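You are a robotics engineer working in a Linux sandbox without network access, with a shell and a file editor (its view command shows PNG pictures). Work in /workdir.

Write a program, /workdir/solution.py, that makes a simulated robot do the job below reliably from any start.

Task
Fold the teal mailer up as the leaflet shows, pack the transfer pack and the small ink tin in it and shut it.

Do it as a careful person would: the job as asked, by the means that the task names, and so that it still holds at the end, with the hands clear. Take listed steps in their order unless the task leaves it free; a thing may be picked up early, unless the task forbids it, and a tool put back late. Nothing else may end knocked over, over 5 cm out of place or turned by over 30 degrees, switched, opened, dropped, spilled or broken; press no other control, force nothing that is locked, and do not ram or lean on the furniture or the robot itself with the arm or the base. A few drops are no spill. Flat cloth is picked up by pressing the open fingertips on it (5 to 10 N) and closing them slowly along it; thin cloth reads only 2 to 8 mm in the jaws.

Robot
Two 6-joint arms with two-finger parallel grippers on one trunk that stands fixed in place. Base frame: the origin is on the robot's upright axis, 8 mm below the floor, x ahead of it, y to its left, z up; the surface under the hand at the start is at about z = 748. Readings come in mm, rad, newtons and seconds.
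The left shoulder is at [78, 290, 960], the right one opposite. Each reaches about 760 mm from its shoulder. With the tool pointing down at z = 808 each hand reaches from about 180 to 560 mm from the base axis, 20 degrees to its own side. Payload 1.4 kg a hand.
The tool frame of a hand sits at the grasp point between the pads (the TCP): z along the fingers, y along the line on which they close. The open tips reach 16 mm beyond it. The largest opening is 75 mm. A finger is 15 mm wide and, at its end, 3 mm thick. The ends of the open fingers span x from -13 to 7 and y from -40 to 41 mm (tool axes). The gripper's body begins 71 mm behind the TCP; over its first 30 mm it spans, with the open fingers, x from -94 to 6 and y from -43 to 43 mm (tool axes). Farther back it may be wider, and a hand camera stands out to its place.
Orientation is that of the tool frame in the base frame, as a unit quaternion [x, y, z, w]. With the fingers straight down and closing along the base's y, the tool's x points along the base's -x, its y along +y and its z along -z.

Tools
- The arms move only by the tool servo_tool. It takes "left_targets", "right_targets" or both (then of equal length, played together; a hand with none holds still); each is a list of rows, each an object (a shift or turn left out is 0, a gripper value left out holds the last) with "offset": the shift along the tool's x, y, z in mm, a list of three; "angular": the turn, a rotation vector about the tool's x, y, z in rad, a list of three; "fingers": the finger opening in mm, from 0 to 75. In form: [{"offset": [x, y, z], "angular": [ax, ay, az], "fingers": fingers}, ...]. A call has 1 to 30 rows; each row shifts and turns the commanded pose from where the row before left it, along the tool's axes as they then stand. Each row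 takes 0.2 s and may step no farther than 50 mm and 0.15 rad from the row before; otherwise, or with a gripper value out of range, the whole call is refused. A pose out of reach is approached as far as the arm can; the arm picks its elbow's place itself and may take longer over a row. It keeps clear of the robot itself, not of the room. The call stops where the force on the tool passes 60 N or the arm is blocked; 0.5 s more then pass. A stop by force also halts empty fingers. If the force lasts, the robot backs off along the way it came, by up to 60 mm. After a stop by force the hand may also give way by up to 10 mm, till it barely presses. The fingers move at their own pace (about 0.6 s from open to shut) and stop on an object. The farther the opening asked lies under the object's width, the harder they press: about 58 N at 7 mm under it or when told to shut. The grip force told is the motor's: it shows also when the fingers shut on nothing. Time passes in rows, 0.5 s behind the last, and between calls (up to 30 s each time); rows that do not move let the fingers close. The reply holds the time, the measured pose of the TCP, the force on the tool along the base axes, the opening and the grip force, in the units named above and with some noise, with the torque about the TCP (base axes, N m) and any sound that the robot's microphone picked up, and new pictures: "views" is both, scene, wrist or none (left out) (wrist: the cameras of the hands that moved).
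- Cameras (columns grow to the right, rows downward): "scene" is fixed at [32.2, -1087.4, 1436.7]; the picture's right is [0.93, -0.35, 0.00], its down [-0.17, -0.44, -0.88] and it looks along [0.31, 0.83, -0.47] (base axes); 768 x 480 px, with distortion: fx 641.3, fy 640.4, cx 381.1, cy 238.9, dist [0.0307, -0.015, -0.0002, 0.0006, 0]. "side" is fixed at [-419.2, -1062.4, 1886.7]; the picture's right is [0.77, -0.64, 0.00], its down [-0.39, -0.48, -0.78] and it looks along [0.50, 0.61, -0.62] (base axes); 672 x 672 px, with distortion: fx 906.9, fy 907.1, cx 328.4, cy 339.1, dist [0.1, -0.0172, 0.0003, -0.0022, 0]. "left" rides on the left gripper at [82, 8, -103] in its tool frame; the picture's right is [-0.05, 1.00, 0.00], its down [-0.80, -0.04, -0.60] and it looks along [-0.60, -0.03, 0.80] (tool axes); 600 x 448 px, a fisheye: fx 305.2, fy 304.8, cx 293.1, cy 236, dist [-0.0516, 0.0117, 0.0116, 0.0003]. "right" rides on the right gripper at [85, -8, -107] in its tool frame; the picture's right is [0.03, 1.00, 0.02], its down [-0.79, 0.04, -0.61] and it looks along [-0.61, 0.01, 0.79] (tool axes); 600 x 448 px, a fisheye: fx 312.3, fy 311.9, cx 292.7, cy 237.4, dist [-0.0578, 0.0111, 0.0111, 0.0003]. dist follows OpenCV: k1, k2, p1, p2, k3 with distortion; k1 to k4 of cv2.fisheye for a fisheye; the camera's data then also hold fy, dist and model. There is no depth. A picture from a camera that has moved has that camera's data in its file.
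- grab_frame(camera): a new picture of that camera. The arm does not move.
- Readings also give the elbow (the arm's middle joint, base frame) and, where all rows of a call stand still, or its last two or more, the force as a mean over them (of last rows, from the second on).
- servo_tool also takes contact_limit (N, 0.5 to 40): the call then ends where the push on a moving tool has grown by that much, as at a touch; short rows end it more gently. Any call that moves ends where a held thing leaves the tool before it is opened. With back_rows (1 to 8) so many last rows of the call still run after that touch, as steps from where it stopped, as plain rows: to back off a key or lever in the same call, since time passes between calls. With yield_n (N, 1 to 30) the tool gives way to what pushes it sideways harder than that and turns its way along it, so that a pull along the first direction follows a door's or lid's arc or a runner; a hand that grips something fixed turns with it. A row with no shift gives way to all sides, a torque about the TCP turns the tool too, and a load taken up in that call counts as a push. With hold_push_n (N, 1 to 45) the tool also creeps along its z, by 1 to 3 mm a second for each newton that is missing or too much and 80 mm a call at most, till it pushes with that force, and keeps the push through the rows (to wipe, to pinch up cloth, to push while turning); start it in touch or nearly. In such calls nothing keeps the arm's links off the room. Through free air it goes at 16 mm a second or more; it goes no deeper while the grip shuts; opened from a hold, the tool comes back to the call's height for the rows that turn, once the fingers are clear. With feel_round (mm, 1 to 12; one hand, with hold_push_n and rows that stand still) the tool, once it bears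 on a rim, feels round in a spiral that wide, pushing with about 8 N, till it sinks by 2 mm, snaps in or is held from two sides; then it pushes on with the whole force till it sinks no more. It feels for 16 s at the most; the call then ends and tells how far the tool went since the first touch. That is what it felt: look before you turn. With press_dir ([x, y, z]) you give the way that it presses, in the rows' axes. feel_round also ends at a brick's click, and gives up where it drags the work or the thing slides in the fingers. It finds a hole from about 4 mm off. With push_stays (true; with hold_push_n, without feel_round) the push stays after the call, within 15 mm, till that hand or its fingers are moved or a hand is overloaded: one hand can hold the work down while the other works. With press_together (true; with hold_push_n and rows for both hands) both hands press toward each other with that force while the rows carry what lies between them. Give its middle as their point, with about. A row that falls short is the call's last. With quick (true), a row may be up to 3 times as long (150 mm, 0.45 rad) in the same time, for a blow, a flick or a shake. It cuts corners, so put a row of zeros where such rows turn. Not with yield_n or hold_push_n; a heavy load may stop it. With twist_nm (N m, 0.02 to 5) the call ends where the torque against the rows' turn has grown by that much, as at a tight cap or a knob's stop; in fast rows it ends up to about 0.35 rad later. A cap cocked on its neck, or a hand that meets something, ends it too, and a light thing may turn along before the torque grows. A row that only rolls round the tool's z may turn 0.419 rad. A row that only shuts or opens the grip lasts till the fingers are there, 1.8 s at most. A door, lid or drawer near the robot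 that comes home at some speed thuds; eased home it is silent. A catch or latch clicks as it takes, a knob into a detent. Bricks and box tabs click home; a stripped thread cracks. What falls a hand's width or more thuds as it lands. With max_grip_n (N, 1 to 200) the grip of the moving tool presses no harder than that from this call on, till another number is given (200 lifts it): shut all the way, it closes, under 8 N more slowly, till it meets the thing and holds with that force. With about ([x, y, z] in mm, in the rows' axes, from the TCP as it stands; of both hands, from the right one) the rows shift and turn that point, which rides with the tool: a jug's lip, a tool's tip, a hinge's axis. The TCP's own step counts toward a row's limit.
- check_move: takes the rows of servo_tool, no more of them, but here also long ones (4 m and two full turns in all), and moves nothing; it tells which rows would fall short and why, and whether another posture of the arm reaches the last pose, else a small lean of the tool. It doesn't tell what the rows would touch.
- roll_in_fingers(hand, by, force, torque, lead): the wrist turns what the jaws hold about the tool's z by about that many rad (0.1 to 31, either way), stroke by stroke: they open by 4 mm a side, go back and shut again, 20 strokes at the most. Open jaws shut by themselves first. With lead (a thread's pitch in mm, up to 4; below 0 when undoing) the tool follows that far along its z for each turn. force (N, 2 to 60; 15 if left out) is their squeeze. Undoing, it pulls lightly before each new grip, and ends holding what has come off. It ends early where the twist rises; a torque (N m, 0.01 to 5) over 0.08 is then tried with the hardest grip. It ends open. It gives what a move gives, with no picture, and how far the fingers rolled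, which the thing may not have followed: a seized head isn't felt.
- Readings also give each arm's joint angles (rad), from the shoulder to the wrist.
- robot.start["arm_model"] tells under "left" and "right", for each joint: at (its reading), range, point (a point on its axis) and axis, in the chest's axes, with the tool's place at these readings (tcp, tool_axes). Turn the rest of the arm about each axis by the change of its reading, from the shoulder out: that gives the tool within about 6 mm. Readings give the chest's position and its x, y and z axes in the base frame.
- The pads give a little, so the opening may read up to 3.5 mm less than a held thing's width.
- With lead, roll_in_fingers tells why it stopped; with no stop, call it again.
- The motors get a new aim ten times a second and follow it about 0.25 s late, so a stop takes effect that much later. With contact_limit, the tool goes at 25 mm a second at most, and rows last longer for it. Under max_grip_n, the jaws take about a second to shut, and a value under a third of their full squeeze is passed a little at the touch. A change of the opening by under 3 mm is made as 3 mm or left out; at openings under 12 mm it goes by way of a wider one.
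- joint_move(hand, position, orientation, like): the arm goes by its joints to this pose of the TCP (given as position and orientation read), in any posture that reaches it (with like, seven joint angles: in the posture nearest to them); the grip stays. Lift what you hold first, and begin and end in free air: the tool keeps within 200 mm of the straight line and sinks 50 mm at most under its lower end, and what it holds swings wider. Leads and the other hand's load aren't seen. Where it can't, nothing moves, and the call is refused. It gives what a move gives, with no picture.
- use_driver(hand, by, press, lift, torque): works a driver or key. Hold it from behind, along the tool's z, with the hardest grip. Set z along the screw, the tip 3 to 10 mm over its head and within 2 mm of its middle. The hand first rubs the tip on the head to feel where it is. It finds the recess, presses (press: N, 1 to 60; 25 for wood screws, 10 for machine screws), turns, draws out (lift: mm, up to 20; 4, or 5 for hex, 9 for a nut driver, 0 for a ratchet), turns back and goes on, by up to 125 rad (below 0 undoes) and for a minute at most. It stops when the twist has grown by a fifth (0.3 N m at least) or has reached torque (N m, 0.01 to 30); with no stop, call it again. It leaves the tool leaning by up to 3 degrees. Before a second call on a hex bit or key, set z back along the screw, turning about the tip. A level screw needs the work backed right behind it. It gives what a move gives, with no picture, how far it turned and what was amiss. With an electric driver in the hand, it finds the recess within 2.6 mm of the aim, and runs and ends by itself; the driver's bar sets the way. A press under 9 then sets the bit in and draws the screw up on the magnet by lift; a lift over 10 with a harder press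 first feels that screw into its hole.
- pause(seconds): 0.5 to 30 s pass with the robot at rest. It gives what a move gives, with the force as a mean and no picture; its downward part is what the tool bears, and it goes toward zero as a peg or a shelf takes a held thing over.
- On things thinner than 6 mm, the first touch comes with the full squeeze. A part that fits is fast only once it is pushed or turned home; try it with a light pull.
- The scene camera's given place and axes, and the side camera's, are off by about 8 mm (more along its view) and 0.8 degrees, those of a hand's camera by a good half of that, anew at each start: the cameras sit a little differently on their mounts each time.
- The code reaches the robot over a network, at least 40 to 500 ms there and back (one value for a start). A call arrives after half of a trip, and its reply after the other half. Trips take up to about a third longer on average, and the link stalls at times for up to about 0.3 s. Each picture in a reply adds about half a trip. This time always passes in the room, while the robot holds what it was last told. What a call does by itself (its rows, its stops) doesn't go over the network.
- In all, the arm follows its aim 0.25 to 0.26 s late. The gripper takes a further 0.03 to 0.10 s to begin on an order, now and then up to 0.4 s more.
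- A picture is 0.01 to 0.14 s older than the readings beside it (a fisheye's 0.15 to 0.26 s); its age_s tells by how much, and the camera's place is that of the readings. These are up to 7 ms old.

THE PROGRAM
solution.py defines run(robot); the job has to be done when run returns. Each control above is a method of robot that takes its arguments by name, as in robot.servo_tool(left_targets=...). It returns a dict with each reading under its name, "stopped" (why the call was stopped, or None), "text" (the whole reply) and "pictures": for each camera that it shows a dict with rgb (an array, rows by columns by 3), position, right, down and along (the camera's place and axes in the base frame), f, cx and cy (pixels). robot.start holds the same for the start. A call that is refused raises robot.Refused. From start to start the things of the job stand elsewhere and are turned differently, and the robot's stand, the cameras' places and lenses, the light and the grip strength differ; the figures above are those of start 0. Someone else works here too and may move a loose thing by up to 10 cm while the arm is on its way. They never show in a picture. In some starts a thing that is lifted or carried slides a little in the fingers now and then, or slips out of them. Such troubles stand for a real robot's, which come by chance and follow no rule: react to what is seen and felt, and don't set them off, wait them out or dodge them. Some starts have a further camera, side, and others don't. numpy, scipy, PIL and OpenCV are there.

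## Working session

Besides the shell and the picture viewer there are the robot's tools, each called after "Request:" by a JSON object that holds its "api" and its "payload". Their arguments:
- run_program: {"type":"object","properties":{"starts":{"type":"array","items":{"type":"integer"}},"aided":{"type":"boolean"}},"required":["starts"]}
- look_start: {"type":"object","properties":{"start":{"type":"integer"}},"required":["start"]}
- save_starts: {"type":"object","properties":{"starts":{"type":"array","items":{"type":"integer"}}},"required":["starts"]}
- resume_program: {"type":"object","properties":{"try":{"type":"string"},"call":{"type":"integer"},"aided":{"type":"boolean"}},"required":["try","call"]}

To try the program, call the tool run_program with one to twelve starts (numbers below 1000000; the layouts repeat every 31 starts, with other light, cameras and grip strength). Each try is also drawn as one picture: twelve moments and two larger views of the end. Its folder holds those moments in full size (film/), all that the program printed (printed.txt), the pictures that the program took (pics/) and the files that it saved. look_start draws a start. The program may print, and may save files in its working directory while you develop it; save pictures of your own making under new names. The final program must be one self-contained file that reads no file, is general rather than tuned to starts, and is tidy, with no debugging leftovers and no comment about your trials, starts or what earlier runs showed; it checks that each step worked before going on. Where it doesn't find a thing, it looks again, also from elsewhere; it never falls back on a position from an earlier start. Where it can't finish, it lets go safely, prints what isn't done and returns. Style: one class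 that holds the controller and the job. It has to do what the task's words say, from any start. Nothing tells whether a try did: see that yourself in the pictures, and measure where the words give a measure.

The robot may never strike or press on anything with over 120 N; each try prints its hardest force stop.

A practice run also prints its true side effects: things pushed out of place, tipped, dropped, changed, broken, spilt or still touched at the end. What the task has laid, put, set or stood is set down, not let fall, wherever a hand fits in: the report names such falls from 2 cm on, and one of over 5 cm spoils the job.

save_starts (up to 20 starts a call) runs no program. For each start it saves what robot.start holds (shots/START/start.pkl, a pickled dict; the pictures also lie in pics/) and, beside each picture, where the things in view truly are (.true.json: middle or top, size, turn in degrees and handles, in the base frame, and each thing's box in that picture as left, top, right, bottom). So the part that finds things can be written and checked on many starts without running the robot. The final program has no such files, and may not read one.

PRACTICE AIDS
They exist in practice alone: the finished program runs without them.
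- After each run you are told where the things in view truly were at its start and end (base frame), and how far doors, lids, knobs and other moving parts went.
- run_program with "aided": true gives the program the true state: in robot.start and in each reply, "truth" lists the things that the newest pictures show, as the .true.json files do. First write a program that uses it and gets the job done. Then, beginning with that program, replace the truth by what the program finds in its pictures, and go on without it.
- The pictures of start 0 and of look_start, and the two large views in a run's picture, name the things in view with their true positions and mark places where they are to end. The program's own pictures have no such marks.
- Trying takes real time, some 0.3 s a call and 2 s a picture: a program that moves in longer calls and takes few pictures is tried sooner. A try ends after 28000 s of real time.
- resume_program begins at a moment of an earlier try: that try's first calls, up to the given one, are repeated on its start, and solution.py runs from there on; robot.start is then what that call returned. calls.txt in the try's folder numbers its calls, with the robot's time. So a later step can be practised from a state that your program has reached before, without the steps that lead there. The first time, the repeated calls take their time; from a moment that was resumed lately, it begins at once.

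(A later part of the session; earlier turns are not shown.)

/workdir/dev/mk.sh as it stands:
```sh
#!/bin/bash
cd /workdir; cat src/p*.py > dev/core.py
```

```bash
cd /workdir && cat src/p7_job.py src/p5_placing.py src/p22_strokes.py
```

```text
    def shut(self, hand):
        if self.angles["tuck"] < 45:
            self.crease_tuck(hand)
        else:
            self.steady(OTHER[hand])
            self.go(hand, self.stance(hand, (130, -20, 235), aim(0, 32, 0), 60), slack=60)
        if self.angles["lid"] < 68:
            self.tuck_in(hand)
        self.press_lid(hand)

    # ---------------------------------------------------------- the whole job

    def handle(self):
        """A hand and its stance for pinching something that stands upright on the mailer, if anything does."""
        for hand in HANDS:
            if f"{hand} outer" in self.locked:
                return hand, self.on_wall(hand, 44)
        if self.angles["front"] > UPRIGHT:
            hand = HANDS[int(self.floor[1, 3] < 0)]
            tool = rot([(90 - self.angles["front"]) * DEG, 0, 0]) @ aim(0, 15, 0)
            return hand, self.stance(hand, placed("front", (40, -98, 0), self.angles), tool, 44)
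        for hand in HANDS:
            angle = self.angles[f"{hand} wing"]
            if angle > UPRIGHT:
                tool = rot([0, (90 - angle) * DEG, 0]) @ aim(-90, 35, -90)
                return hand, self.stance(hand, placed("right wing", (120, 185, 0), {"right wing": angle}), tool, 44)

    def bring_back(self):
        """Drags the mailer back to its work place; while it is flat, slides it there."""
        if not self.handle():
            self.find_blank()
            return self.place_blank()
        hand, stance = self.handle()
        self.park(OTHER[hand])
        self.pinch(hand, stance, grip=25)
        self.target[2, 3] = self.floor[2, 3]
        there = Stance(self.target @ inv(self.floor) @ stance.pose, 0, stance.push)
        self.go(hand, raised(self.goal[hand], 4), raised(there, 4), there, step=14, slack=30)
        self.floor = self.target.copy()

    def filled(self):
        """How much of the box's floor, in square mm, the last pictures show covered by something that isn't teal."""
        points = apply(self.floor, np.mgrid[-84:85:4, -48:49:4, 14:15].reshape(3, -1).T)
        poses, votes = panel_poses(self.floor, self.angles), 0
        for view in self.views:
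            shown = card_depth(poses, view["pose"][:3, 3], points) > 1
            votes = votes + shown * sample(view["evidence"], project(view, points))
        return 16 * np.sum(votes < -0.5)

    def pack(self, name, x, aside):
        before = self.filled()
        for _ in range(TRIES):
            self.attempt((), self.put_in, name, x, aside)
            if self.filled() > before + 700:
                return self.packed.add(name)

    def open_steps(self):
        """What is still to do, in order: for each step its name, the parts that it moves, its method and arguments."""
        angles = self.angles
        unrolled = [hand for hand in ("right", "left") if f"{hand} outer" not in self.locked]
        clear = distance_from(draw_blank([self.floor, self.target])) - 50
        for name in self.in_way(clear + 25) if unrolled else ():
            yield f"move the {name} out of the way", (), self.set_aside, name, clear
        if angles["lid"] < 68 and self.astray() > (self.leeway if self.handle() else 35):
            yield "bring the mailer within reach", (), self.bring_back
        for hand in HANDS:
            if angles["back"] < 15 and angles[f"{hand} wing"] < UPRIGHT:
                yield f"crease the lid's {hand} wing", [f"{hand} wing"], self.crease, hand, "wing"
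        if angles["front"] < UPRIGHT and max(angles[f"{hand} front ear"] for hand in HANDS) < 60:
            parts = ["front", "right front ear", "left front ear"]
            yield "raise the front wall", parts, self.lift_front if angles["front"] < 15 else self.raise_front, "right"
        for hand in unrolled[::-1]:
            if angles[f"{hand} front ear"] < (UPRIGHT if angles["back"] < 15 else 55) and angles[f"{hand} outer"] < 15:
                yield f"turn the {hand} front ear in", [f"{hand} front ear"], self.turn_ear, hand
        for hand in HANDS:
            if angles["back"] < 15 and angles[f"{hand} back ear"] < UPRIGHT:
                yield f"turn the {hand} back ear in", [f"{hand} back ear"], self.crease, hand, "back ear"
        for hand in unrolled:
            yield f"roll the {hand} wall over the ears", ["back", "front", f"{hand} wall"], self.fold_side, hand
        for name, x, aside in ((PACK, -30, 0), (TIN, 52, 6)):
            if name not in self.packed:
                yield f"put the {name} in", (), self.pack, name, x, aside
        if angles["lid"] < 86:
            yield "shut the lid", ["lid"], self.shut, "left"

    def find_mailer(self, parts):
        """Looks for the mailer from high up, whatever has become of it, and then from near by."""
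        for turn, named in ((40, parts), (10, parts), (45, FOLD_CHOICES), (-25, FOLD_CHOICES)):
            with suppress(*self.failures):
                self.look_out(turn, turn)
                self.measure(HANDS, named)
                return self.look(at=named)
        raise RuntimeError("the mailer was lost from sight")

    def attempt(self, parts, step, *arguments):
        """Takes a step, and then looks at what has come of it."""
        self.leeway = LEEWAY
        try:
            step(*arguments)
            self.look(at=parts)
        except self.failures as trouble:
            if "reach" in str(trouble):
                self.leeway = LEEWAY / 3
            self.recover(trouble)
            self.find_mailer(parts)
        self.spot(self.views)

    def work(self):
        taken = []
        while step := next(self.open_steps(), None):
            if taken.count(step[0]) > TRIES:
                raise RuntimeError(f"it didn't work to {step[0]}")
            taken.append(step[0])
            self.attempt(*step[1:])

    def run(self):
        try:
            self.survey()
            self.place_blank()
            self.attempt((), self.calibrate)
            self.work()
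            print("The mailer is folded, packed and shut.")
        except self.failures as trouble:
            left = ["the whole job"] if self.target is None else [step[0] for step in self.open_steps()]
            print(f"Giving up: {trouble}. Not done: {'; '.join(left)}.")
        self.release()


def run(robot):
    MailerJob(robot).run()

    # ---------------------------------------------------------- the pack and the tin

    def table(self):
        return self.floor[2, 3] - HALF_CARD

    def reaches(self, hand, *stances):
        farther = shift(*(-5 * heading(self.homeward(hand, stances[0].pose[:3, 3])[0])))
        return all(self.solve(hand, farther @ stance.pose, self.easy_posture(hand, stance))[1] < 1 for stance in stances)

    def spot(self, views):
        """Notes where the pack and the tin lie, by the pictures that agree and see them from nearest."""
        seen = {}
        for view in views:
            for name, things in things_in(view, self.table()).items():
                seen.setdefault(name, []).extend((t, np.linalg.norm(t.centre - view["pose"][:3, 3]) ** -3) for t in things
                                                 if min(self.homeward(hand, t.centre)[1] for hand in HANDS) < 700)
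        for name, things in seen.items():
            if things:
                self.things[name] = max(things, key=lambda a: a[1] + sum(w for t, w in things if np.linalg.norm(t.centre - a[0].centre) < 30))[0]

    def grasp(self, hand, name, upright):
        """Open fingers on the table, astride a thing, as upright as the arm's reach allows; None if it is out of reach."""
        thing = self.things[name]
        home = self.homeward(hand, thing.centre)[0]
        best = home + 0.2 * wrap(yaw_of(self.goal[hand].pose) - home)
        sides = sorted((thing.yaw, thing.yaw + 180), key=lambda side: abs(wrap(side - best))) if name == PACK else [home]
        for lean in (0, 9, 18) if upright else (0, 9, 18, -10, 26, 34):
            for side in sides:
                stance = Stance(pose(aim(side, lean, side), thing.centre), 75, -UP)
                if self.reaches(hand, stance, raised(stance, 40)):
                    return stance

    def rake(self, hand, name):
        """Draws a thing a little nearer with both fingertips behind it."""
        def at(beyond, push=(0, 0, 0)):
            return Stance(pose(aim(home, 36, home), thing.centre - beyond * heading(home)), 34, np.array(push))

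        thing = self.things[name]
        home, reach = self.homeward(hand, thing.centre)
        start, end, pull = min(thing.length / 2 + 16, 635 - reach), thing.width / 2 - 45, 2 * (heading(home) - UP)
        self.travel(hand, raised(at(start), 45))
        self.go(hand, at(start), at(start, -2 * UP), at(start - 10, pull), at(end, pull), at(end + 4), raised(at(end + 10), 50), step=12)
        self.things[name] = thing._replace(centre=thing.centre + 50 * heading(home))

    def pick(self, name, upright=False):
        """Takes a thing off the table. Returns the hand, and its pose in the thing's frame."""
        for _ in range(6):
            hand, expected = self.nearer_hand(name), self.things[name].centre
            home = self.homeward(hand, expected)[0]
            planned = self.grasp(hand, name, upright)
            self.travel(hand, raised(planned or Stance(pose(aim(home, 30, home), expected), 75, -UP), 60))
            self.settle()
            del self.things[name]
            self.spot([self.view(hand)])
            if name in self.things and np.linalg.norm(self.things[name].centre - expected) < 20:
                stance = self.grasp(hand, name, upright)
                if stance and planned:
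                    break
                if not stance:
                    self.rake(hand, name)
        else:
            raise RuntimeError(f"the {name} wasn't found under the hand")
        thing = self.things.pop(name)
        self.go(hand, raised(stance, 30))
        self.go(hand, pushing(stance, 0), pushing(stance, 2.5), pushing(stance, 2.5), step=10)
        height = (self.tip(hand) - stance.pose)[2, 3]
        if height > 11:
            raise RuntimeError(f"a finger came down on the {name}")
        stance = raised(stance, height + 3)
        self.go(hand, stance, stance)
        self.shut_on(hand, THING_GRIP)
        side = yaw_of(stance.pose)
        held = inv(flat_pose(*thing.centre, side)) @ self.tip(hand)
        held[1, 3], held[2, 3] = 0, held[2, 3] - height
        self.source = hand, self.goal[hand]
        self.go(hand, raised(self.goal[hand], 22), step=15, sliding=0)
        self.check_held(hand)
        return hand, held, thing

    def shut_on(self, hand, force):
        self.reply = self.robot.servo_tool(**{f"{hand}_targets": [{"fingers": 0}] + [{}] * 3}, max_grip_n=force)
        self.goal[hand] = self.goal[hand]._replace(opening=0)

    def check_held(self, hand):
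        if not 40 < self.width(hand) < 68:
            raise RuntimeError(f"the {hand} hand doesn't hold what it should")

    def put_back(self):
        """Returns a thing that is still in the fingers to where it was taken from."""
        (hand, stance), self.source = self.source, None
        self.check_held(hand)
        height = (self.goal[hand].pose - stance.pose)[2, 3]
        clear = 80 if np.linalg.norm((self.goal[hand].pose - self.floor)[:2, 3]) < 170 else 20
        self.go(hand, raised(self.goal[hand], max(0, clear - height))._replace(opening=0), raised(stance, clear), step=22, slack=60)
        self.set_down(hand, raised(stance, -3))

    def set_down(self, hand, *stances):
        """Lowers what a hand holds till it bears on what is under it, and lets go."""
        last = stances[-1]._replace(push=-2 * UP)
        self.go(hand, *stances, last, last, step=12, sliding=0)
        free = Stance(pose(last.pose[:3, :3], (*last.pose[:2, 3], self.tip(hand)[2, 3] + 1)), self.width(hand) + 9, np.zeros(3))
        self.goal[hand], self.source = last._replace(opening=self.width(hand)), None
        self.go(hand, free, free, free, raised(free, 25), raised(free, 85), step=20, max_grip_n=200)

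    def in_way(self, clear):
        return [name for name, thing in self.things.items() if look_up(clear, [thing.centre])[0] < thing.length / 2]

    def set_aside(self, name, clear):
        """Moves a thing to the nearest spot of the table that a chart gives as clear."""
        hand, thing, grid = self.nearer_hand(name), self.things[name], table_grid(self.table(), CELL)
        reach = np.linalg.norm((grid - self.chain[hand]["point"][0])[..., :2], axis=2)
        spare = np.min([clear - 12, self.ground - 15, self.room - 20], 0) - thing.length / 2
        cost = np.linalg.norm(grid - thing.centre, axis=2) + 4 * np.maximum(np.abs(reach - 340) - 100, 0) - 20 * np.minimum(spare, 0)
        spot = grid.reshape(-1, 3)[(cost + 1e4 * (grid[..., 0] < 250)).argmin()]
        hand, held, thing = self.pick(name)
        side = self.homeward(hand, spot)[0]
        down = Stance(flat_pose(*spot, side) @ held, 0, np.zeros(3))
        self.go(hand, raised(down, 20), step=22, slack=40, sliding=0)
        self.set_down(hand, down)
        self.things[name] = thing._replace(centre=spot, yaw=side)

    def nearer_hand(self, name):
        if name not in self.things:
            self.search(name)
        return min(HANDS, key=lambda hand: self.homeward(hand, self.things[name].centre)[1])

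    def put_in(self, name, x, aside):
        """Sets a thing down in the open box at a place along its width, coming down a little aside of that."""
        def at(x, y, z):
            frame = self.floor @ flat_pose(x, y, z + HALF_CARD, 90 - 90 * SIDE[hand])
            return Stance(frame @ held, 0, np.zeros(3))

        if self.homeward(self.nearer_hand(name), self.things[name].centre)[1] > 490:
            self.set_aside(name, distance_from(draw_blank([self.floor])))
        self.park(OTHER[self.nearer_hand(name)])
        hand, held, _ = self.pick(name, upright=True)
        self.go(hand, at(215 * SIDE[hand], -25, 28), at(185 * SIDE[hand], -25, 78), at(x + aside, -15, 78), step=25, slack=60, sliding=0)
        self.check_held(hand)
        self.set_down(hand, at(x + aside, 1, 70), at(x + aside, 1, 8), at(x, 1, 4), at(x, 1, 0))

    # ---------------------------------------------------------- placing the mailer

    def work_place(self):
        """The place nearest to the handiest one where the blank has room and its floor lies on the table."""
        def cost(place):
            crowded = max(0, 10 - look_up(self.room, apply(place, RIM)).min())
            over = max(0, 4 - look_up(self.ground, apply(place, np.c_[PANELS["floor"][3], np.zeros(4)])).min())
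            return np.linalg.norm(place[:2, 3] - (WORK_X, 0)) + 3 * abs(yaw_of(place) + 90) + 3 * crowded + 1.2 * over

        return min((flat_pose(WORK_X + x, y, self.floor[2, 3], yaw) for x in range(-12, 9, 4) for y in range(-30, 31, 15)
                    for yaw in (-96, -93, -90, -87, -84)), key=cost)

    def astray(self):
        """How far the mailer is from its work place. Ahead and back count most, as the arms' reach is tight there."""
        x, y = (self.floor - self.target)[:2, 3]
        return max(abs(x), 0.7 * abs(y), 2.7 * abs(wrap(yaw_of(self.floor) - yaw_of(self.target))))

    def slide(self, pair, places):
        """Slides the blank through some places with both hands' fingertips in two of its seats."""
        def at(hand, place, out=0, push=(0, 0, 0)):
            seat = seats[hand]
            if seat[2] > 0:
                out, push = 0, 1.8 * push[2] * UP
            point = apply(place, seat[:3] + out * heading(seat[3]))
            home, reach = self.homeward(hand, point)
            return Stance(pose(aim(home, sliding_lean(reach), home), point), 0, np.array(push))

        def along(hand):
            tips = np.array([[at(h, place).pose[:3, 3] for place in places] for h in (hand, OTHER[hand])])
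            pushes = 2.4 * unit(np.gradient(tips[0], axis=0)) + 0.8 * unit(tips[1] - tips[0]) - 2 * UP
            return [at(hand, place, 0, push) for place, push in zip(places, pushes)]

        seats = dict(zip(HANDS, SEATS[list(pair)]))
        self.move({hand: [raised(at(hand, places[0], 16), 65)] for hand in HANDS})
        self.settle()
        for hand in HANDS:
            self.sight(hand)
        if apart(self.floor, places[0]) > 25:
            return
        first, last = self.floor, places[-1]
        inward = {hand: -2 * UP - 3 * first[:3, :3] @ heading(seat[3]) for hand, seat in seats.items()}
        self.move({hand: [raised(at(hand, first, 16), 15)] for hand in HANDS})
        self.move({hand: [at(hand, first, 12), at(hand, first, 12, -2 * UP), at(hand, first, 0, inward[hand]), *along(hand),
                          along(hand)[-1], at(hand, last), raised(at(hand, last, 5), 25)] for hand in HANDS}, 14)
        self.floor = last

    def place_blank(self):
        """Turns the blank's front to the robot, with the pack and the tin out of its way."""
        shoulders, barred = [self.chain[hand]["point"][0] for hand in HANDS], np.zeros_like(CAGES)
        for _ in range(14):
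            strokes = [] if self.astray() < 10 else plan_strokes(self.floor, self.target, shoulders, self.ground, self.room, barred)
            swept = draw_blank([self.floor] + [place for _, places in strokes for place in places])
            clear = np.minimum(distance_from(swept) - 25, distance_from(draw_blank([self.target])) - 50)
            in_way, before = self.in_way(clear), self.floor
            if not in_way and not strokes:
                break
            try:
                if in_way:
                    self.set_aside(in_way[0], clear)
                else:
                    self.slide(*strokes[0])
            except self.failures as trouble:
                self.recover(trouble)
            meant = self.floor
            self.find_blank()
            if not in_way and apart(self.floor, before) < max(4, apart(self.floor, meant) - 20):
                barred[strokes[0][0]] = True
        if self.astray() > 35:
            raise RuntimeError("the blank couldn't be brought within reach of both hands")


# ------------------------------------------------------------------ sliding the flat blank

MIDDLE = shift(y=55)                                  # of the smallest circle round the blank
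RIM = EDGE_POINT[np.linalg.norm(EDGE_POINT - MIDDLE[:3, 3], axis=1) > 190][::4]
# Where a fingertip can sit, the heading of its way out, and the spread of pushes that it takes without sliding:
# in the blank's inside corners, at its straight edges, and on top of it.
SEATS = np.array([(s * x, y, z * HALF_CARD, 90 - s * (90 - out), spread) for s in (1, -1) for x, y, z, out, spread in (
    (114, 128, -1, 20, 53), (163, 67, -1, 45, 33), (163, -67, -1, -45, 33), (95, 244, -1, 36, 24),
    (200, 62, -1, 90, 0), (200, -62, -1, -90, 0), (162, -88, -1, 0, 0), (152, 199, -1, 0, 0), (80, -129, -1, -90, 0),
    (135, 0, 1, 0, 0), (40, 0, 1, 0, 0), (50, -92, 1, 0, 0), (50, 93, 1, 0, 0), (50, 200, 1, 0, 0))])
SPANS = SEATS[:, None, :3] - SEATS[:, :3]
WAYS_OUT = np.array([heading(out) for out in SEATS[:, 3]])[:, None]
FACING = ((unit(SPANS) * WAYS_OUT).sum(2) > np.cos(SEATS[:, 4:] * DEG))
CAGES = FACING & FACING.T                             # two fingertips in such a pair of seats carry the blank along
# [a, b]: over 1 if a fingertip in seat a can turn the blank to the left about one in seat b, under -1 if to the right
LEVERS = (np.cross(WAYS_OUT, unit(SPANS))[..., 2] / np.cos((26 + SEATS[:, 4:] / 2) * DEG)
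          * (SEATS[:, 2:3] < 0) * (np.linalg.norm(SPANS, axis=2) > 175))


def carried(points, states):
    """Where points of the blank get to with its middle at some places (x, y, yaw)."""
    turn = np.exp(1j * DEG * states[..., 2:])
    xy = states[..., :1] + 1j * states[..., 1:2] + turn * ((points - MIDDLE[:3, 3]) @ (1, 1j, 0))
    return np.stack([xy.real, xy.imag], -1)


def sliding_lean(reach):
    """How far a hand on the table leans toward its shoulder, at some distance from it."""
    return np.interp(reach, (380, 465, 490, 570, 625), (-10, 0, 8, 28, 36))


def strokes_from(state, goal):
    """Ways on which the blank can go on, carried or turned about a pinned point; and for each, the pairs of seats that do it."""
    rest = np.clip((goal - state)[2], -66, 66)
    ends = [np.r_[state[:2] + share * (goal - state)[:2] + (aside, 0), state[2] + turn]
            for share in (0, 0.5, 1) for aside in (-60, 0, 40) for turn in np.linspace(0, rest, 4)]
    ways, pairs = list(np.linspace(state, ends, 7, axis=1)), [CAGES] * len(ends)
    for pin in np.flatnonzero(SEATS[:, 2] > 0):
        for turn in (-55, -35, -18, 18, 35, 55, rest):
            way = np.linspace(state, state + (0, 0, turn), 7)
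            way[:, :2] += carried(SEATS[pin, :3], state) - carried(SEATS[pin, :3], way)[:, 0]
            pushes = (LEVERS * np.sign(turn) > 1) & (np.arange(len(SEATS)) == pin)
            ways.append(way)
            pairs.append(pushes | pushes.T)
    return np.array(ways), np.array(pairs)


def plan_strokes(floor, target, shoulders, ground, room, barred):
    """Strokes that slide the blank to a place, or as near as can be: for each, the hands' seats and the places on its way."""
    def margins(ways):
        tips, spare, wrists = carried(SEATS[:, :3], ways), [], []
        free = np.min([tips[..., 0] - 195, look_up(ground, tips) - 22, look_up(room, tips) - 45], 0)
        for shoulder in shoulders:
            reach = np.linalg.norm(tips - shoulder[:2], axis=3)
            outward = np.gradient(reach, axis=1) > 1    # a leaning fingertip jams when pushed outward
            spare.append(np.min([np.where(outward, np.minimum(480 - reach, 15), (625 - reach) / 2), reach - 185, free], 0).min(1))
            wrists.append(tips + unit(tips - shoulder[:2]) * (80 - 3.4 * sliding_lean(reach))[..., None])
        x, y = np.moveaxis(wrists[0][:, ::3, :, None] - wrists[1][:, ::3, None], -1, 0)
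        gap = (y + np.minimum(np.abs(x) / 4, 50)).min(1) - 120
        return np.minimum(gap, np.minimum(spare[0][:, :, None], spare[1][:, None]))

    start = np.r_[(floor @ MIDDLE)[:2, 3], yaw_of(target) + wrap(yaw_of(floor) - yaw_of(target))]
    goal = np.r_[(target @ MIDDLE)[:2, 3], yaw_of(target)]
    least = min(8, *(look_up(room, apply(place, RIM)).min() - 4 for place in (floor, target)))
    beam = best = [(np.inf, start, 0, [])]
    for _ in range(5):
        options = []
        for _, state, effort, strokes in beam:
            ways, pairs = strokes_from(state, goal)
            fits = (look_up(room, carried(RIM, ways)).min((1, 2)) > least) & (look_up(ground, ways).min(1) > 50)
            for way, spare in zip(ways[fits], np.where(pairs & ~barred, margins(ways), 0)[fits]):
                if spare.max() > 0:
                    left, more = np.linalg.norm((way[-1] - goal) * (1, 1, 4)), effort + 0.2 * max(0, 30 - spare.max())
                    options.append((left, way[-1], more, strokes + [(divmod(spare.argmax(), len(SEATS)), way)]))
        options = {tuple(o[1] // (25, 25, 7)): o for o in sorted(options, key=lambda o: -o[0] - o[2])}
        beam = sorted(options.values(), key=lambda o: o[0] + o[2])[:25]
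        if beam and beam[0][0] < best[0][0] - 8:
            best = beam
        if best[0][0] < 8:
            break
    return [(pair, [flat_pose(x, y, floor[2, 3], yaw) @ inv(MIDDLE) for x, y, yaw in way]) for pair, way in best[0][3]]
```

```bash
cd /workdir && cat dev/lab.py dev/whole.py solution.py; cat L S; grep -n "meets_trunk" -A14 src/p1_geometry.py; grep -n "def arm_balls" -A22 src/p1_geometry.py
```

```text
import os,pickle,time,glob,traceback
os.system('/workdir/dev/mk.sh')
from core import *
np.set_printoptions(suppress=True,linewidth=200,precision=1)
NAMES={'back':'back wall','front':'front wall','lid':'lid','tuck':'tuck flap'}; SH={'back':'B','front':'F','lid':'lid','tuck':'tuck'}
for sd in HANDS:
    for n,t,k in(('back ear','back ear','be'),('front ear','front ear','fe'),('outer','outer wall','o'),('top','wall top','t'),('inner','inner wall','i'),('wing','lid wing','w')):
        NAMES[f'{sd} {n}']=f'{sd} {t}'; SH[f'{sd} {n}']=sd[0].upper()+k
KEYS=set(pickle.load(open('/workdir/shots/8/start.pkl','rb')))|{'truth','stopped','text','pictures'}
class Spy:
    def __init__(s,robot,lab): s._r=robot; s.lab=lab; s.start=robot.start; s.Refused=robot.Refused
    def __getattr__(s,n):
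        f=getattr(s._r,n)
        def g(**k):
            s.lab.calls+=1; r=f(**k)
            if r.get('pictures'): s.rgb=list(r['pictures'].values())[0]['rgb']
            if 'truth' in r and r.get('pictures'): s.lab.truth.update({t['name']:{**t,'call':s.lab.calls} for t in r['truth']})
            for key in r:
                if key not in KEYS and not any(w in key for w in('joints allow','mean force','taken','stops so far')): s.lab.log('   KEY',key,r[key])
            return r
        return g
class Lab(MailerJob):
    def __init__(s,robot,resume=None):
        s.logf=open('log.txt','w'); s.shots=[]; s.calls=0; s.truth={}; s.t0=time.time()
        if resume:
            s.__dict__.update(pickle.load(open(glob.glob(f'/workdir/runs/{resume}.pkl')[0],'rb'))); s.robot=Spy(robot,s); s.views=[]; s.failures=(RuntimeError,robot.Refused); s.things=getattr(s,'things',{}); s.source=getattr(s,'source',None); D=getattr(s,'done',set()); s.packed=getattr(s,'packed',D&{PACK,TIN}); s.locked=getattr(s,'locked',{k for h in HANDS if h+' wall' in D for k in s.squared(h)}); s.angles.update(dict.fromkeys(s.locked,89.6)); s.leeway=LEEWAY; s.target=getattr(s,'target',flat_pose(390,0,s.floor[2,3],-90)); s.droop=getattr(s,'droop',{h:np.zeros(6) for h in HANDS})
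            s.goal={h:g._replace(push=g.push*np.ones(3)) for h,g in s.goal.items()}
        else: super().__init__(Spy(robot,s))
    def log(s,*a): print(*a,file=s.logf,flush=True)
    def save(s,name,say=1):
        pickle.dump({k:v for k,v in s.__dict__.items() if k not in('robot','logf','shots','t0','auto','peek','show','nmove','zoom','views','failures')},open(name+'.pkl','wb')); say and s.log('SAVED',name,'call',s.calls,'clock',s.reply['clock'],'real',round(time.time()-s.t0))
    clicks=0; last={}; auto=None; zoom=0; show=(); nmove=0
    def move(s,*a,**k):
        try: super().move(*a,**k)
        finally:
            if s.auto:
                f=[f for f in traceback.extract_stack() if f.name not in('move','go')][-1]; s.nmove+=1
                s.peek(f'{s.nmove} {f.name}',s.auto,show=s.show=='all' or s.nmove in s.show)
    def own(s,h): return apply(inv(s.floor),s.tip(h)[:3,3])*[SIDE[h],1,1]
    def true_floor(s):
        m=s.truth['teal mailer']; return flat_pose(*m['centre'],m['yaw'])
    def anchor(s): s.world=s.floor@inv(s.true_floor())
    def cheat(s):
        z=s.floor[2,3]; s.floor=s.world@s.true_floor(); s.floor[2,3]=z
        s.angles.update({k:s.truth['teal mailer '+n]['now'] for k,n in NAMES.items() if 'teal mailer '+n in s.truth})
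    def shot(s,im,tag):
        im=cv2.resize(im,(480,360),interpolation=cv2.INTER_AREA); cv2.putText(im,tag,(5,20),0,.6,(0,0,255),2); s.shots.append(im)
        S=s.shots+[s.shots[0]*0]*(-len(s.shots)%4); cv2.imwrite('m.png',np.vstack([np.hstack(S[i:i+4]) for i in range(0,len(S),4)]))
    def peek(s,tag,cams=('scene',),show=True):
        T={}
        for c in cams:
            r=s.robot.grab_frame(camera=c); T.update({t['name']:t for t in r.get('truth',[])}); p=r['pictures'][c]; im=p['rgb'][...,::-1]
            if c in('scene','side'):
                u=project(p,apply(s.floor,[0,30,80]),camera_pose(p)); w=520*p['f']/np.linalg.norm(s.floor[:3,3]-p['position'])
                im=cv2.warpAffine(im,np.array([[w/480,0,u[0]-w/2],[0,w/480,u[1]-w*3/8]]),(480,360),flags=cv2.INTER_CUBIC|cv2.WARP_INVERSE_MAP)
            elif s.zoom:
                u=project(p,apply(s.read_pose(c),[0,0,0]),camera_pose(p)); w=s.zoom
                im=cv2.warpAffine(im,np.array([[w/480,0,u[0]-w/2],[0,w/480,u[1]-w*3/8]]),(480,360),flags=cv2.INTER_CUBIC|cv2.WARP_INVERSE_MAP)
            if show: s.shot(im,tag)
        a=' '.join(f"{SH[k]}={T['teal mailer '+n]['now']:.0f}" for k,n in NAMES.items() if 'teal mailer '+n in T and abs(T['teal mailer '+n]['now']-s.last.get(k,0))>1.6 and not s.last.update({k:T['teal mailer '+n]['now']}))
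        m=T.get('teal mailer'); mm=''
        if m and hasattr(s,'world'):
            d=inv(s.floor)@s.world@s.true_floor(); mm=f"box{d[:3,3].round().astype(int)} yaw{yaw_of(d):.0f} tilt{m['tilt']}"
        s.log(tag,'|',a,'|',mm,*[f"{h[0]}{s.own(h).round().astype(int)} e{(s.floor[:3,:3].T@(s.tip(h)-s.goal[h].pose)[:3,3]*[SIDE[h],1,1]).round().astype(int)} f{(s.floor[:3,:3].T@s.reply[h+'_contact_force']*[SIDE[h],1,1]).round().astype(int)} w{s.width(h):.0f} g{s.reply[h+'_grasp_force']:.0f}" for h in HANDS if s.own(h)[2]<280])
def on(name,p,**a):
    A=dict.fromkeys(PANELS,0.); A.update({k.replace('_',' '):v for k,v in a.items()}); return apply(panel_poses(np.eye(4),A)[name],p)
def traced(name,after=None):
    f=getattr(Lab,name)
    if f.__name__=='g': return
    def g(s,*a,**k):
        try: return f(s,*a,**k)
        finally: after(s,name,*a)
    setattr(Lab,name,g)
def place_log(s,name,*a):
    m=s.truth['teal mailer']
    s.log(name,*[SEATS[list(x),:3].astype(int).tolist() if isinstance(x,tuple) else x for x in a[:1]],'est',s.floor[:3,3].round(),round(yaw_of(s.floor)),'true',np.array(m['centre']),m['yaw'],*[f"{n[-4:]}{t.centre[:2].round()}{(t.centre-s.truth[n]['centre'])[:2].round()}" for n,t in s.things.items() if n in s.truth and name!='slide'])
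def _view(s,name):
    v=MailerJob.view(s,name); tag=[f.name for f in traceback.extract_stack() if f.name not in('_view','g','sight','<listcomp>')][-1]
    pickle.dump(dict({k:x for k,x in v.items() if k not in('rgb','chroma','teal','clear')},clear=cv2.imencode('.png',v['clear'].astype(np.uint8))[1],truth=dict(s.truth),floor=s.floor,angles=dict(s.angles),world=getattr(s,'world',None),tag=tag,tip=s.tip(name),png=cv2.imencode('.png',s.robot.rgb)[1]),open(f'v{s.calls:03d}_{name}.pkl','wb')); return v
Lab.view=_view
def load_views(run,tag=None):
    out=[]
    for k,f in enumerate(sorted(glob.glob(f'/workdir/runs/{run}/v[0-9]*.pkl'))):
        d=pickle.load(open(f,'rb')); a,b=os.path.split(f)
        if tag and d['tag'] not in tag: continue
        rgb=cv2.imdecode(d['png'],1) if 'png' in d else cv2.imread([p for p in sorted(glob.glob(f'{a}/pics/*.png')) if '/000' not in p][k])[...,::-1]
        v=make_view({**d,'rgb':rgb},d['pose']); out.append({**d,**v,'clear':cv2.imdecode(d['clear'],0).astype(np.float32),'evidence':v['evidence']*cv2.imdecode(d['clear'],0),'file':a.split('/')[-1]+' '+b[1:-4]})
    return out
def montage(ims,cols,f='a'):
    ims=ims+[ims[0]*0]*(-len(ims)%cols); cv2.imwrite(f'/workdir/v/{f}.png',np.vstack([np.hstack(ims[i:i+cols]) for i in range(0,len(ims),cols)]))
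def guarded(f):
    def run(robot):
        try: f(robot)
        except Exception as e: print(repr(e)[:300],repr(e.__context__ or "")[:150],[(x.name,x.lineno) for x in traceback.extract_tb(e.__traceback__) if x.name not in('g','go','move','mv','p2')][1:],file=sys.stdout if hasattr(robot,'lab') else open('err.txt','w'))
    return run
import sys
def truth_line(s):
    a=' '.join(f"{SH[k]}={s.truth['teal mailer '+n]['now']:.0f}" for k,n in NAMES.items() if 'teal mailer '+n in s.truth and abs(s.truth['teal mailer '+n]['now']-s.last.get(k,0))>2.6 and not s.last.update({k:s.truth['teal mailer '+n]['now']}))
    d=inv(s.floor)@s.world@s.true_floor(); return f"{a} | box{d[:2,3].round().astype(int)} yaw{yaw_of(d):.0f} "
def cheat_measure(s,views,*a,**k):
    s.log([f.name for f in traceback.extract_stack() if f.name not in('look','cheat_measure','g')][-1],s.calls,truth_line(s)); s.cheat(); s.save(f'c{s.calls}',0)

def _measure(s,hands,parts):
    tag=[f.name for f in traceback.extract_stack() if f.name not in('look','_measure','g')][-1]
    try: MailerJob.measure(s,hands,parts)
    except RuntimeError: tag+=' LOST'; raise
    finally:
        if s.truth:
            if not hasattr(s,'world'): s.anchor()
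            e=' '.join(f"{SH[k]}{s.angles[k]-s.truth['teal mailer '+n]['now']:+.0f}" for k,n in NAMES.items() if 'teal mailer '+n in s.truth and s.truth['teal mailer '+n].get('call',0)>=s.calls-1 and abs(s.angles[k]-s.truth['teal mailer '+n]['now'])>5)
            s.log(tag,s.calls,truth_line(s),e and 'ERR '+e,f"{s.fit['share']:.2f}" if s.fit['share']<.8 else '')
        else:
            s.log(tag,s.calls,' '.join(f"{SH[k]}={s.angles[k]:.0f}" for k in NAMES if abs(s.angles[k]-s.last.get(k,0))>4 and not s.last.update({k:s.angles[k]})),f"{s.fit['share']:.2f}" if s.fit['share']<.8 else '')
        s.save(f'c{s.calls}',0)
Lab.measure=_measure
import core
def _track(*a): Lab.fit=track(*a); return Lab.fit
core.track=_track
def draw_fit(v,floor,angles,cam=None):
    im=np.clip(v['rgb'][...,::-1]*1.25,0,255).astype(np.uint8).copy(); v={**v,'pose':v['pose'] if cam is None else cam}
    n,l,uv,nm,kind=outline_in(v,panel_poses(floor,angles)); off=find_edges(v,uv,nm,kind,2)
    for p,o,k in zip(uv,off,kind): cv2.circle(im,(int(p[0]),int(p[1])),1,(0,255,0) if np.isfinite(o) else (0,0,255) if k!=SHADE_STEP else (255,0,255),-1)
    cv2.putText(im,v['file'],(5,20),0,.5,(0,0,255),1); return im
def true_state(v):
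    m=v['truth']['teal mailer']; F=v['world']@flat_pose(*m['centre'],m['yaw']); F[2,3]=v['floor'][2,3]
    return F,{**v['angles'],**{k:v['truth']['teal mailer '+n]['now'] for k,n in NAMES.items() if 'teal mailer '+n in v['truth']}}

def _attempt(s,parts,step,*a):
    s.log('>>',step.__name__,*[x for x in a if isinstance(x,str)]); MailerJob.attempt(s,parts,step,*a)
    if step.__name__=='put_in': s.log('filled',s.filled(),*[apply(inv(s.true_floor()),s.truth[n]['centre']).round() for n in(PACK,TIN) if n in s.truth])
def _recover(s,e):
    s.log('TROUBLE',s.calls,str(e)[:150],[f'{x.name}:{x.lineno}' for x in traceback.extract_tb(e.__traceback__) if x.name not in('g','go','move','mv','p2','attempt')]); s.troubles=getattr(s,'troubles',0)+1
    if s.troubles>s.patience: raise SystemError('too many troubles')
    MailerJob.recover(s,e)
Lab.patience=2
Lab.attempt=_attempt; Lab.recover=_recover
def stepwise(name):
    """split the moves made directly by a method into one move a stance"""
    go=MailerJob.go
    def g(s,hand,*st,**k):
        if sys._getframe(1).f_code.co_name!=name: return go(s,hand,*st,**k)
        for x in st: go(s,hand,x,**k)
    Lab.go=g
def stepbraced(name):
    br=MailerJob.braced
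    def g(s,hand,st,*a):
        if sys._getframe(1).f_code.co_name!=name: return br(s,hand,st,*a)
        for x in st: br(s,hand,[x],*a)
    Lab.braced=g
def fine(s,keys=('front','back','right outer','right top','right inner','right front ear','right back ear'),hand='right'):
    def pk(tag,cams=('scene',),show=True):
        lg=s.log; s.log=lambda *a:None; Lab.peek(s,tag,cams,show); del s.log
        if hasattr(s,'dry'): return
        h=hand; s.log(tag,*[f"{SH[k]}{s.truth['teal mailer '+NAMES[k]]['now']:.1f}"+'?'*(s.truth['teal mailer '+NAMES[k]]['call']<=s.calls-len(cams)) for k in keys],s.own(h).round().astype(int),f"f{(s.floor[:3,:3].T@s.reply[h+'_contact_force']*[SIDE[h],1,1]).round().astype(int)} w{s.width(h):.0f} g{s.reply[h+"_grasp_force"]:.0f}")
    s.peek=pk
import sys; sys.path.insert(0,'/workdir/dev')
from lab import *
@guarded
def run(robot):
    def short(s,name,*a): s.log(name,*([f"{SEATS[list(a[0]),:2].astype(int).tolist()}>{yaw_of(s.floor):.0f}".replace(' ','')] if name=='slide' else []))
    for n in('slide','set_aside','rake','lift_side','roll_side','press_side'): traced(n,short)
    Lab(robot).run()
import sys; sys.path.insert(0,'/workdir/dev')
from lab import *
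@guarded
def run(robot):
    s=Lab(robot,'095_start15/c396'); self=s; hand='right'
    def probe(Ts):
        c=s.command[hand]; rows=[]
        for T in Ts:
            st=TIP@inv(c)@T@inv(TIP); c=T; rows.append({'offset':st[:3,3].tolist(),'angular':rotvec(st).tolist()})
        r=robot.check_move(right_targets=rows); return r['text']
    for z in (10,-20,-40,-60,-80,-110,-140):
        Ts=[s.stance(hand,(100,y,z),aim(-90,52,-90)).pose for y in range(30,-130,-6)]
        t=probe(Ts); m=re.search(r'row (\d+)',t)
        if z==10: s.log(t[:400])
        if m:
            q=inverse(s.chain[hand],Ts[int(m[1])-1],s.aimed[hand],60)[0]; b=arm_balls(s.chain[hand],q)
            s.log(z,t[m.start():m.start()+70].replace('\n',' '),b[-3:,:3].round().tolist())
        else: s.log(z,t[:80])
#!/bin/bash
rm -f /workdir/v/m.png; for d in $(ls -d /workdir/runs/* | sort | tail -${1:-1}); do echo ${d##*/}; sed -E 's/ tilt0//; s/ w0 g[0-9]+//g; s/ g-?0\b//g; s/ [A-Za-z]+=-?1\b//g; s/\[ +/[/g; s/ +/ /g; s/ yaw-?0 / /; s/([0-9])\.([] ])/\1\2/g' $d/log.txt; tail -5 $d/printed.txt; cat $d/err.txt 2>/dev/null; cp $d/m.png /workdir/v/m.png 2>/dev/null; done
#!/usr/bin/env python3
"""compact step log of the last n runs"""
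import sys,glob,re,os
a=sys.argv[1] if len(sys.argv)>1 else '1'
for d in (sorted(glob.glob('/workdir/runs/*'))[-int(a):] if a.isdigit() and len(a)<3 else sorted(glob.glob('/workdir/runs/'+a))):
    out=[]
    for l in open(d+'/log.txt'):
        l=re.sub(r' +',' ',l.strip()); l=re.sub(r'\[ ','[',l); l=re.sub(r' yaw-?[01]\b','',l); l=re.sub(r'\| box\[-?[0-3] -?[0-3]\]','',l); l=re.sub(r'(\d)\.([] ])',r'\1\2',l)
        l=re.sub(r'^(attempt|hold|fold_side|raise_front|tuck_in) ','@',l).replace('KEY heard ','').replace('; the commanded pose is now the measured one','').replace('the held thing ','').replace(' hand)',')')
        l=re.sub(r' +',' ',l).strip()
        if 'stops so far' in l: continue
        if re.fullmatch(r'@\d+',l) and len(sys.argv)<3: continue
        out.append(l)
    o=' '.join(out)
    for x,y in(('>> crease ','>'),('>> ','>'),('left','L'),('right','R'),('transfer ',''),('small ink ',''),('find_mailer ','f@')): o=o.replace(x,y)
    if len(sys.argv)<3:
        cut=[m.start() for m in re.finditer('TROUBLE|>fold_side|>bring|>set_aside',o)]
        if cut and o[:cut[0]].count('>')<=11 and o[cut[0]:cut[0]+2]=='>f': o='(flat ok) '+o[cut[0]:]
    print('##',d.split('/')[-1],o[:1500]); print(*open(d+'/printed.txt').read().splitlines()[-1:],open(d+'/err.txt').read() if os.path.exists(d+'/err.txt') else '')
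178:def meets_trunk(chain, q):
179-    """Whether the robot would turn an aim down for being too near the shelf on its own trunk."""
180-    balls = arm_balls(chain, q)
181-    return (balls[:, [0, 2]] - balls[:, 3:] < (158, 843)).all(1).any()
182-
183-
184-# ------------------------------------------------------------------ the mailer
185-
186-HALF_CARD = 1.5
187-WALL = 63.0
188-
189-
190-def die_line():
191-    """The blank's panels: name -> (parent, point on the crease, crease direction, outline)."""
192-    def both(half):
168:def arm_balls(chain, q):
169-    """Balls (x, y, z, radius) that cover an arm from the elbow to the root of the fingers."""
170-    t, p, a = forward(chain, q)
171-    body = [(x, y, -96, 24) for x in (-10, -44, -78) for y in (-28, 28)]
172-    body += [(-44, 0, -130, 33), (-44, 0, -165, 33), (-44, 0, -195, 35), (15, 0, -130, 12), (50, 0, -130, 12)]
173-    body = np.array(body + [(93, 0, -130, 24)], float)
174-    links = [(*(p[3] + s * (p[2] - p[3])), 40) for s in np.linspace(0, 1, 7)] + [(*p[4], 42)]
175-    return np.r_[links, np.c_[apply(t, body[:, :3]), body[:, 3]]]
176-
177-
178-def meets_trunk(chain, q):
179-    """Whether the robot would turn an aim down for being too near the shelf on its own trunk."""
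180-    balls = arm_balls(chain, q)
181-    return (balls[:, [0, 2]] - balls[:, 3:] < (158, 843)).all(1).any()
182-
183-
184-# ------------------------------------------------------------------ the mailer
185-
186-HALF_CARD = 1.5
187-WALL = 63.0
188-
189-
190-def die_line():
```

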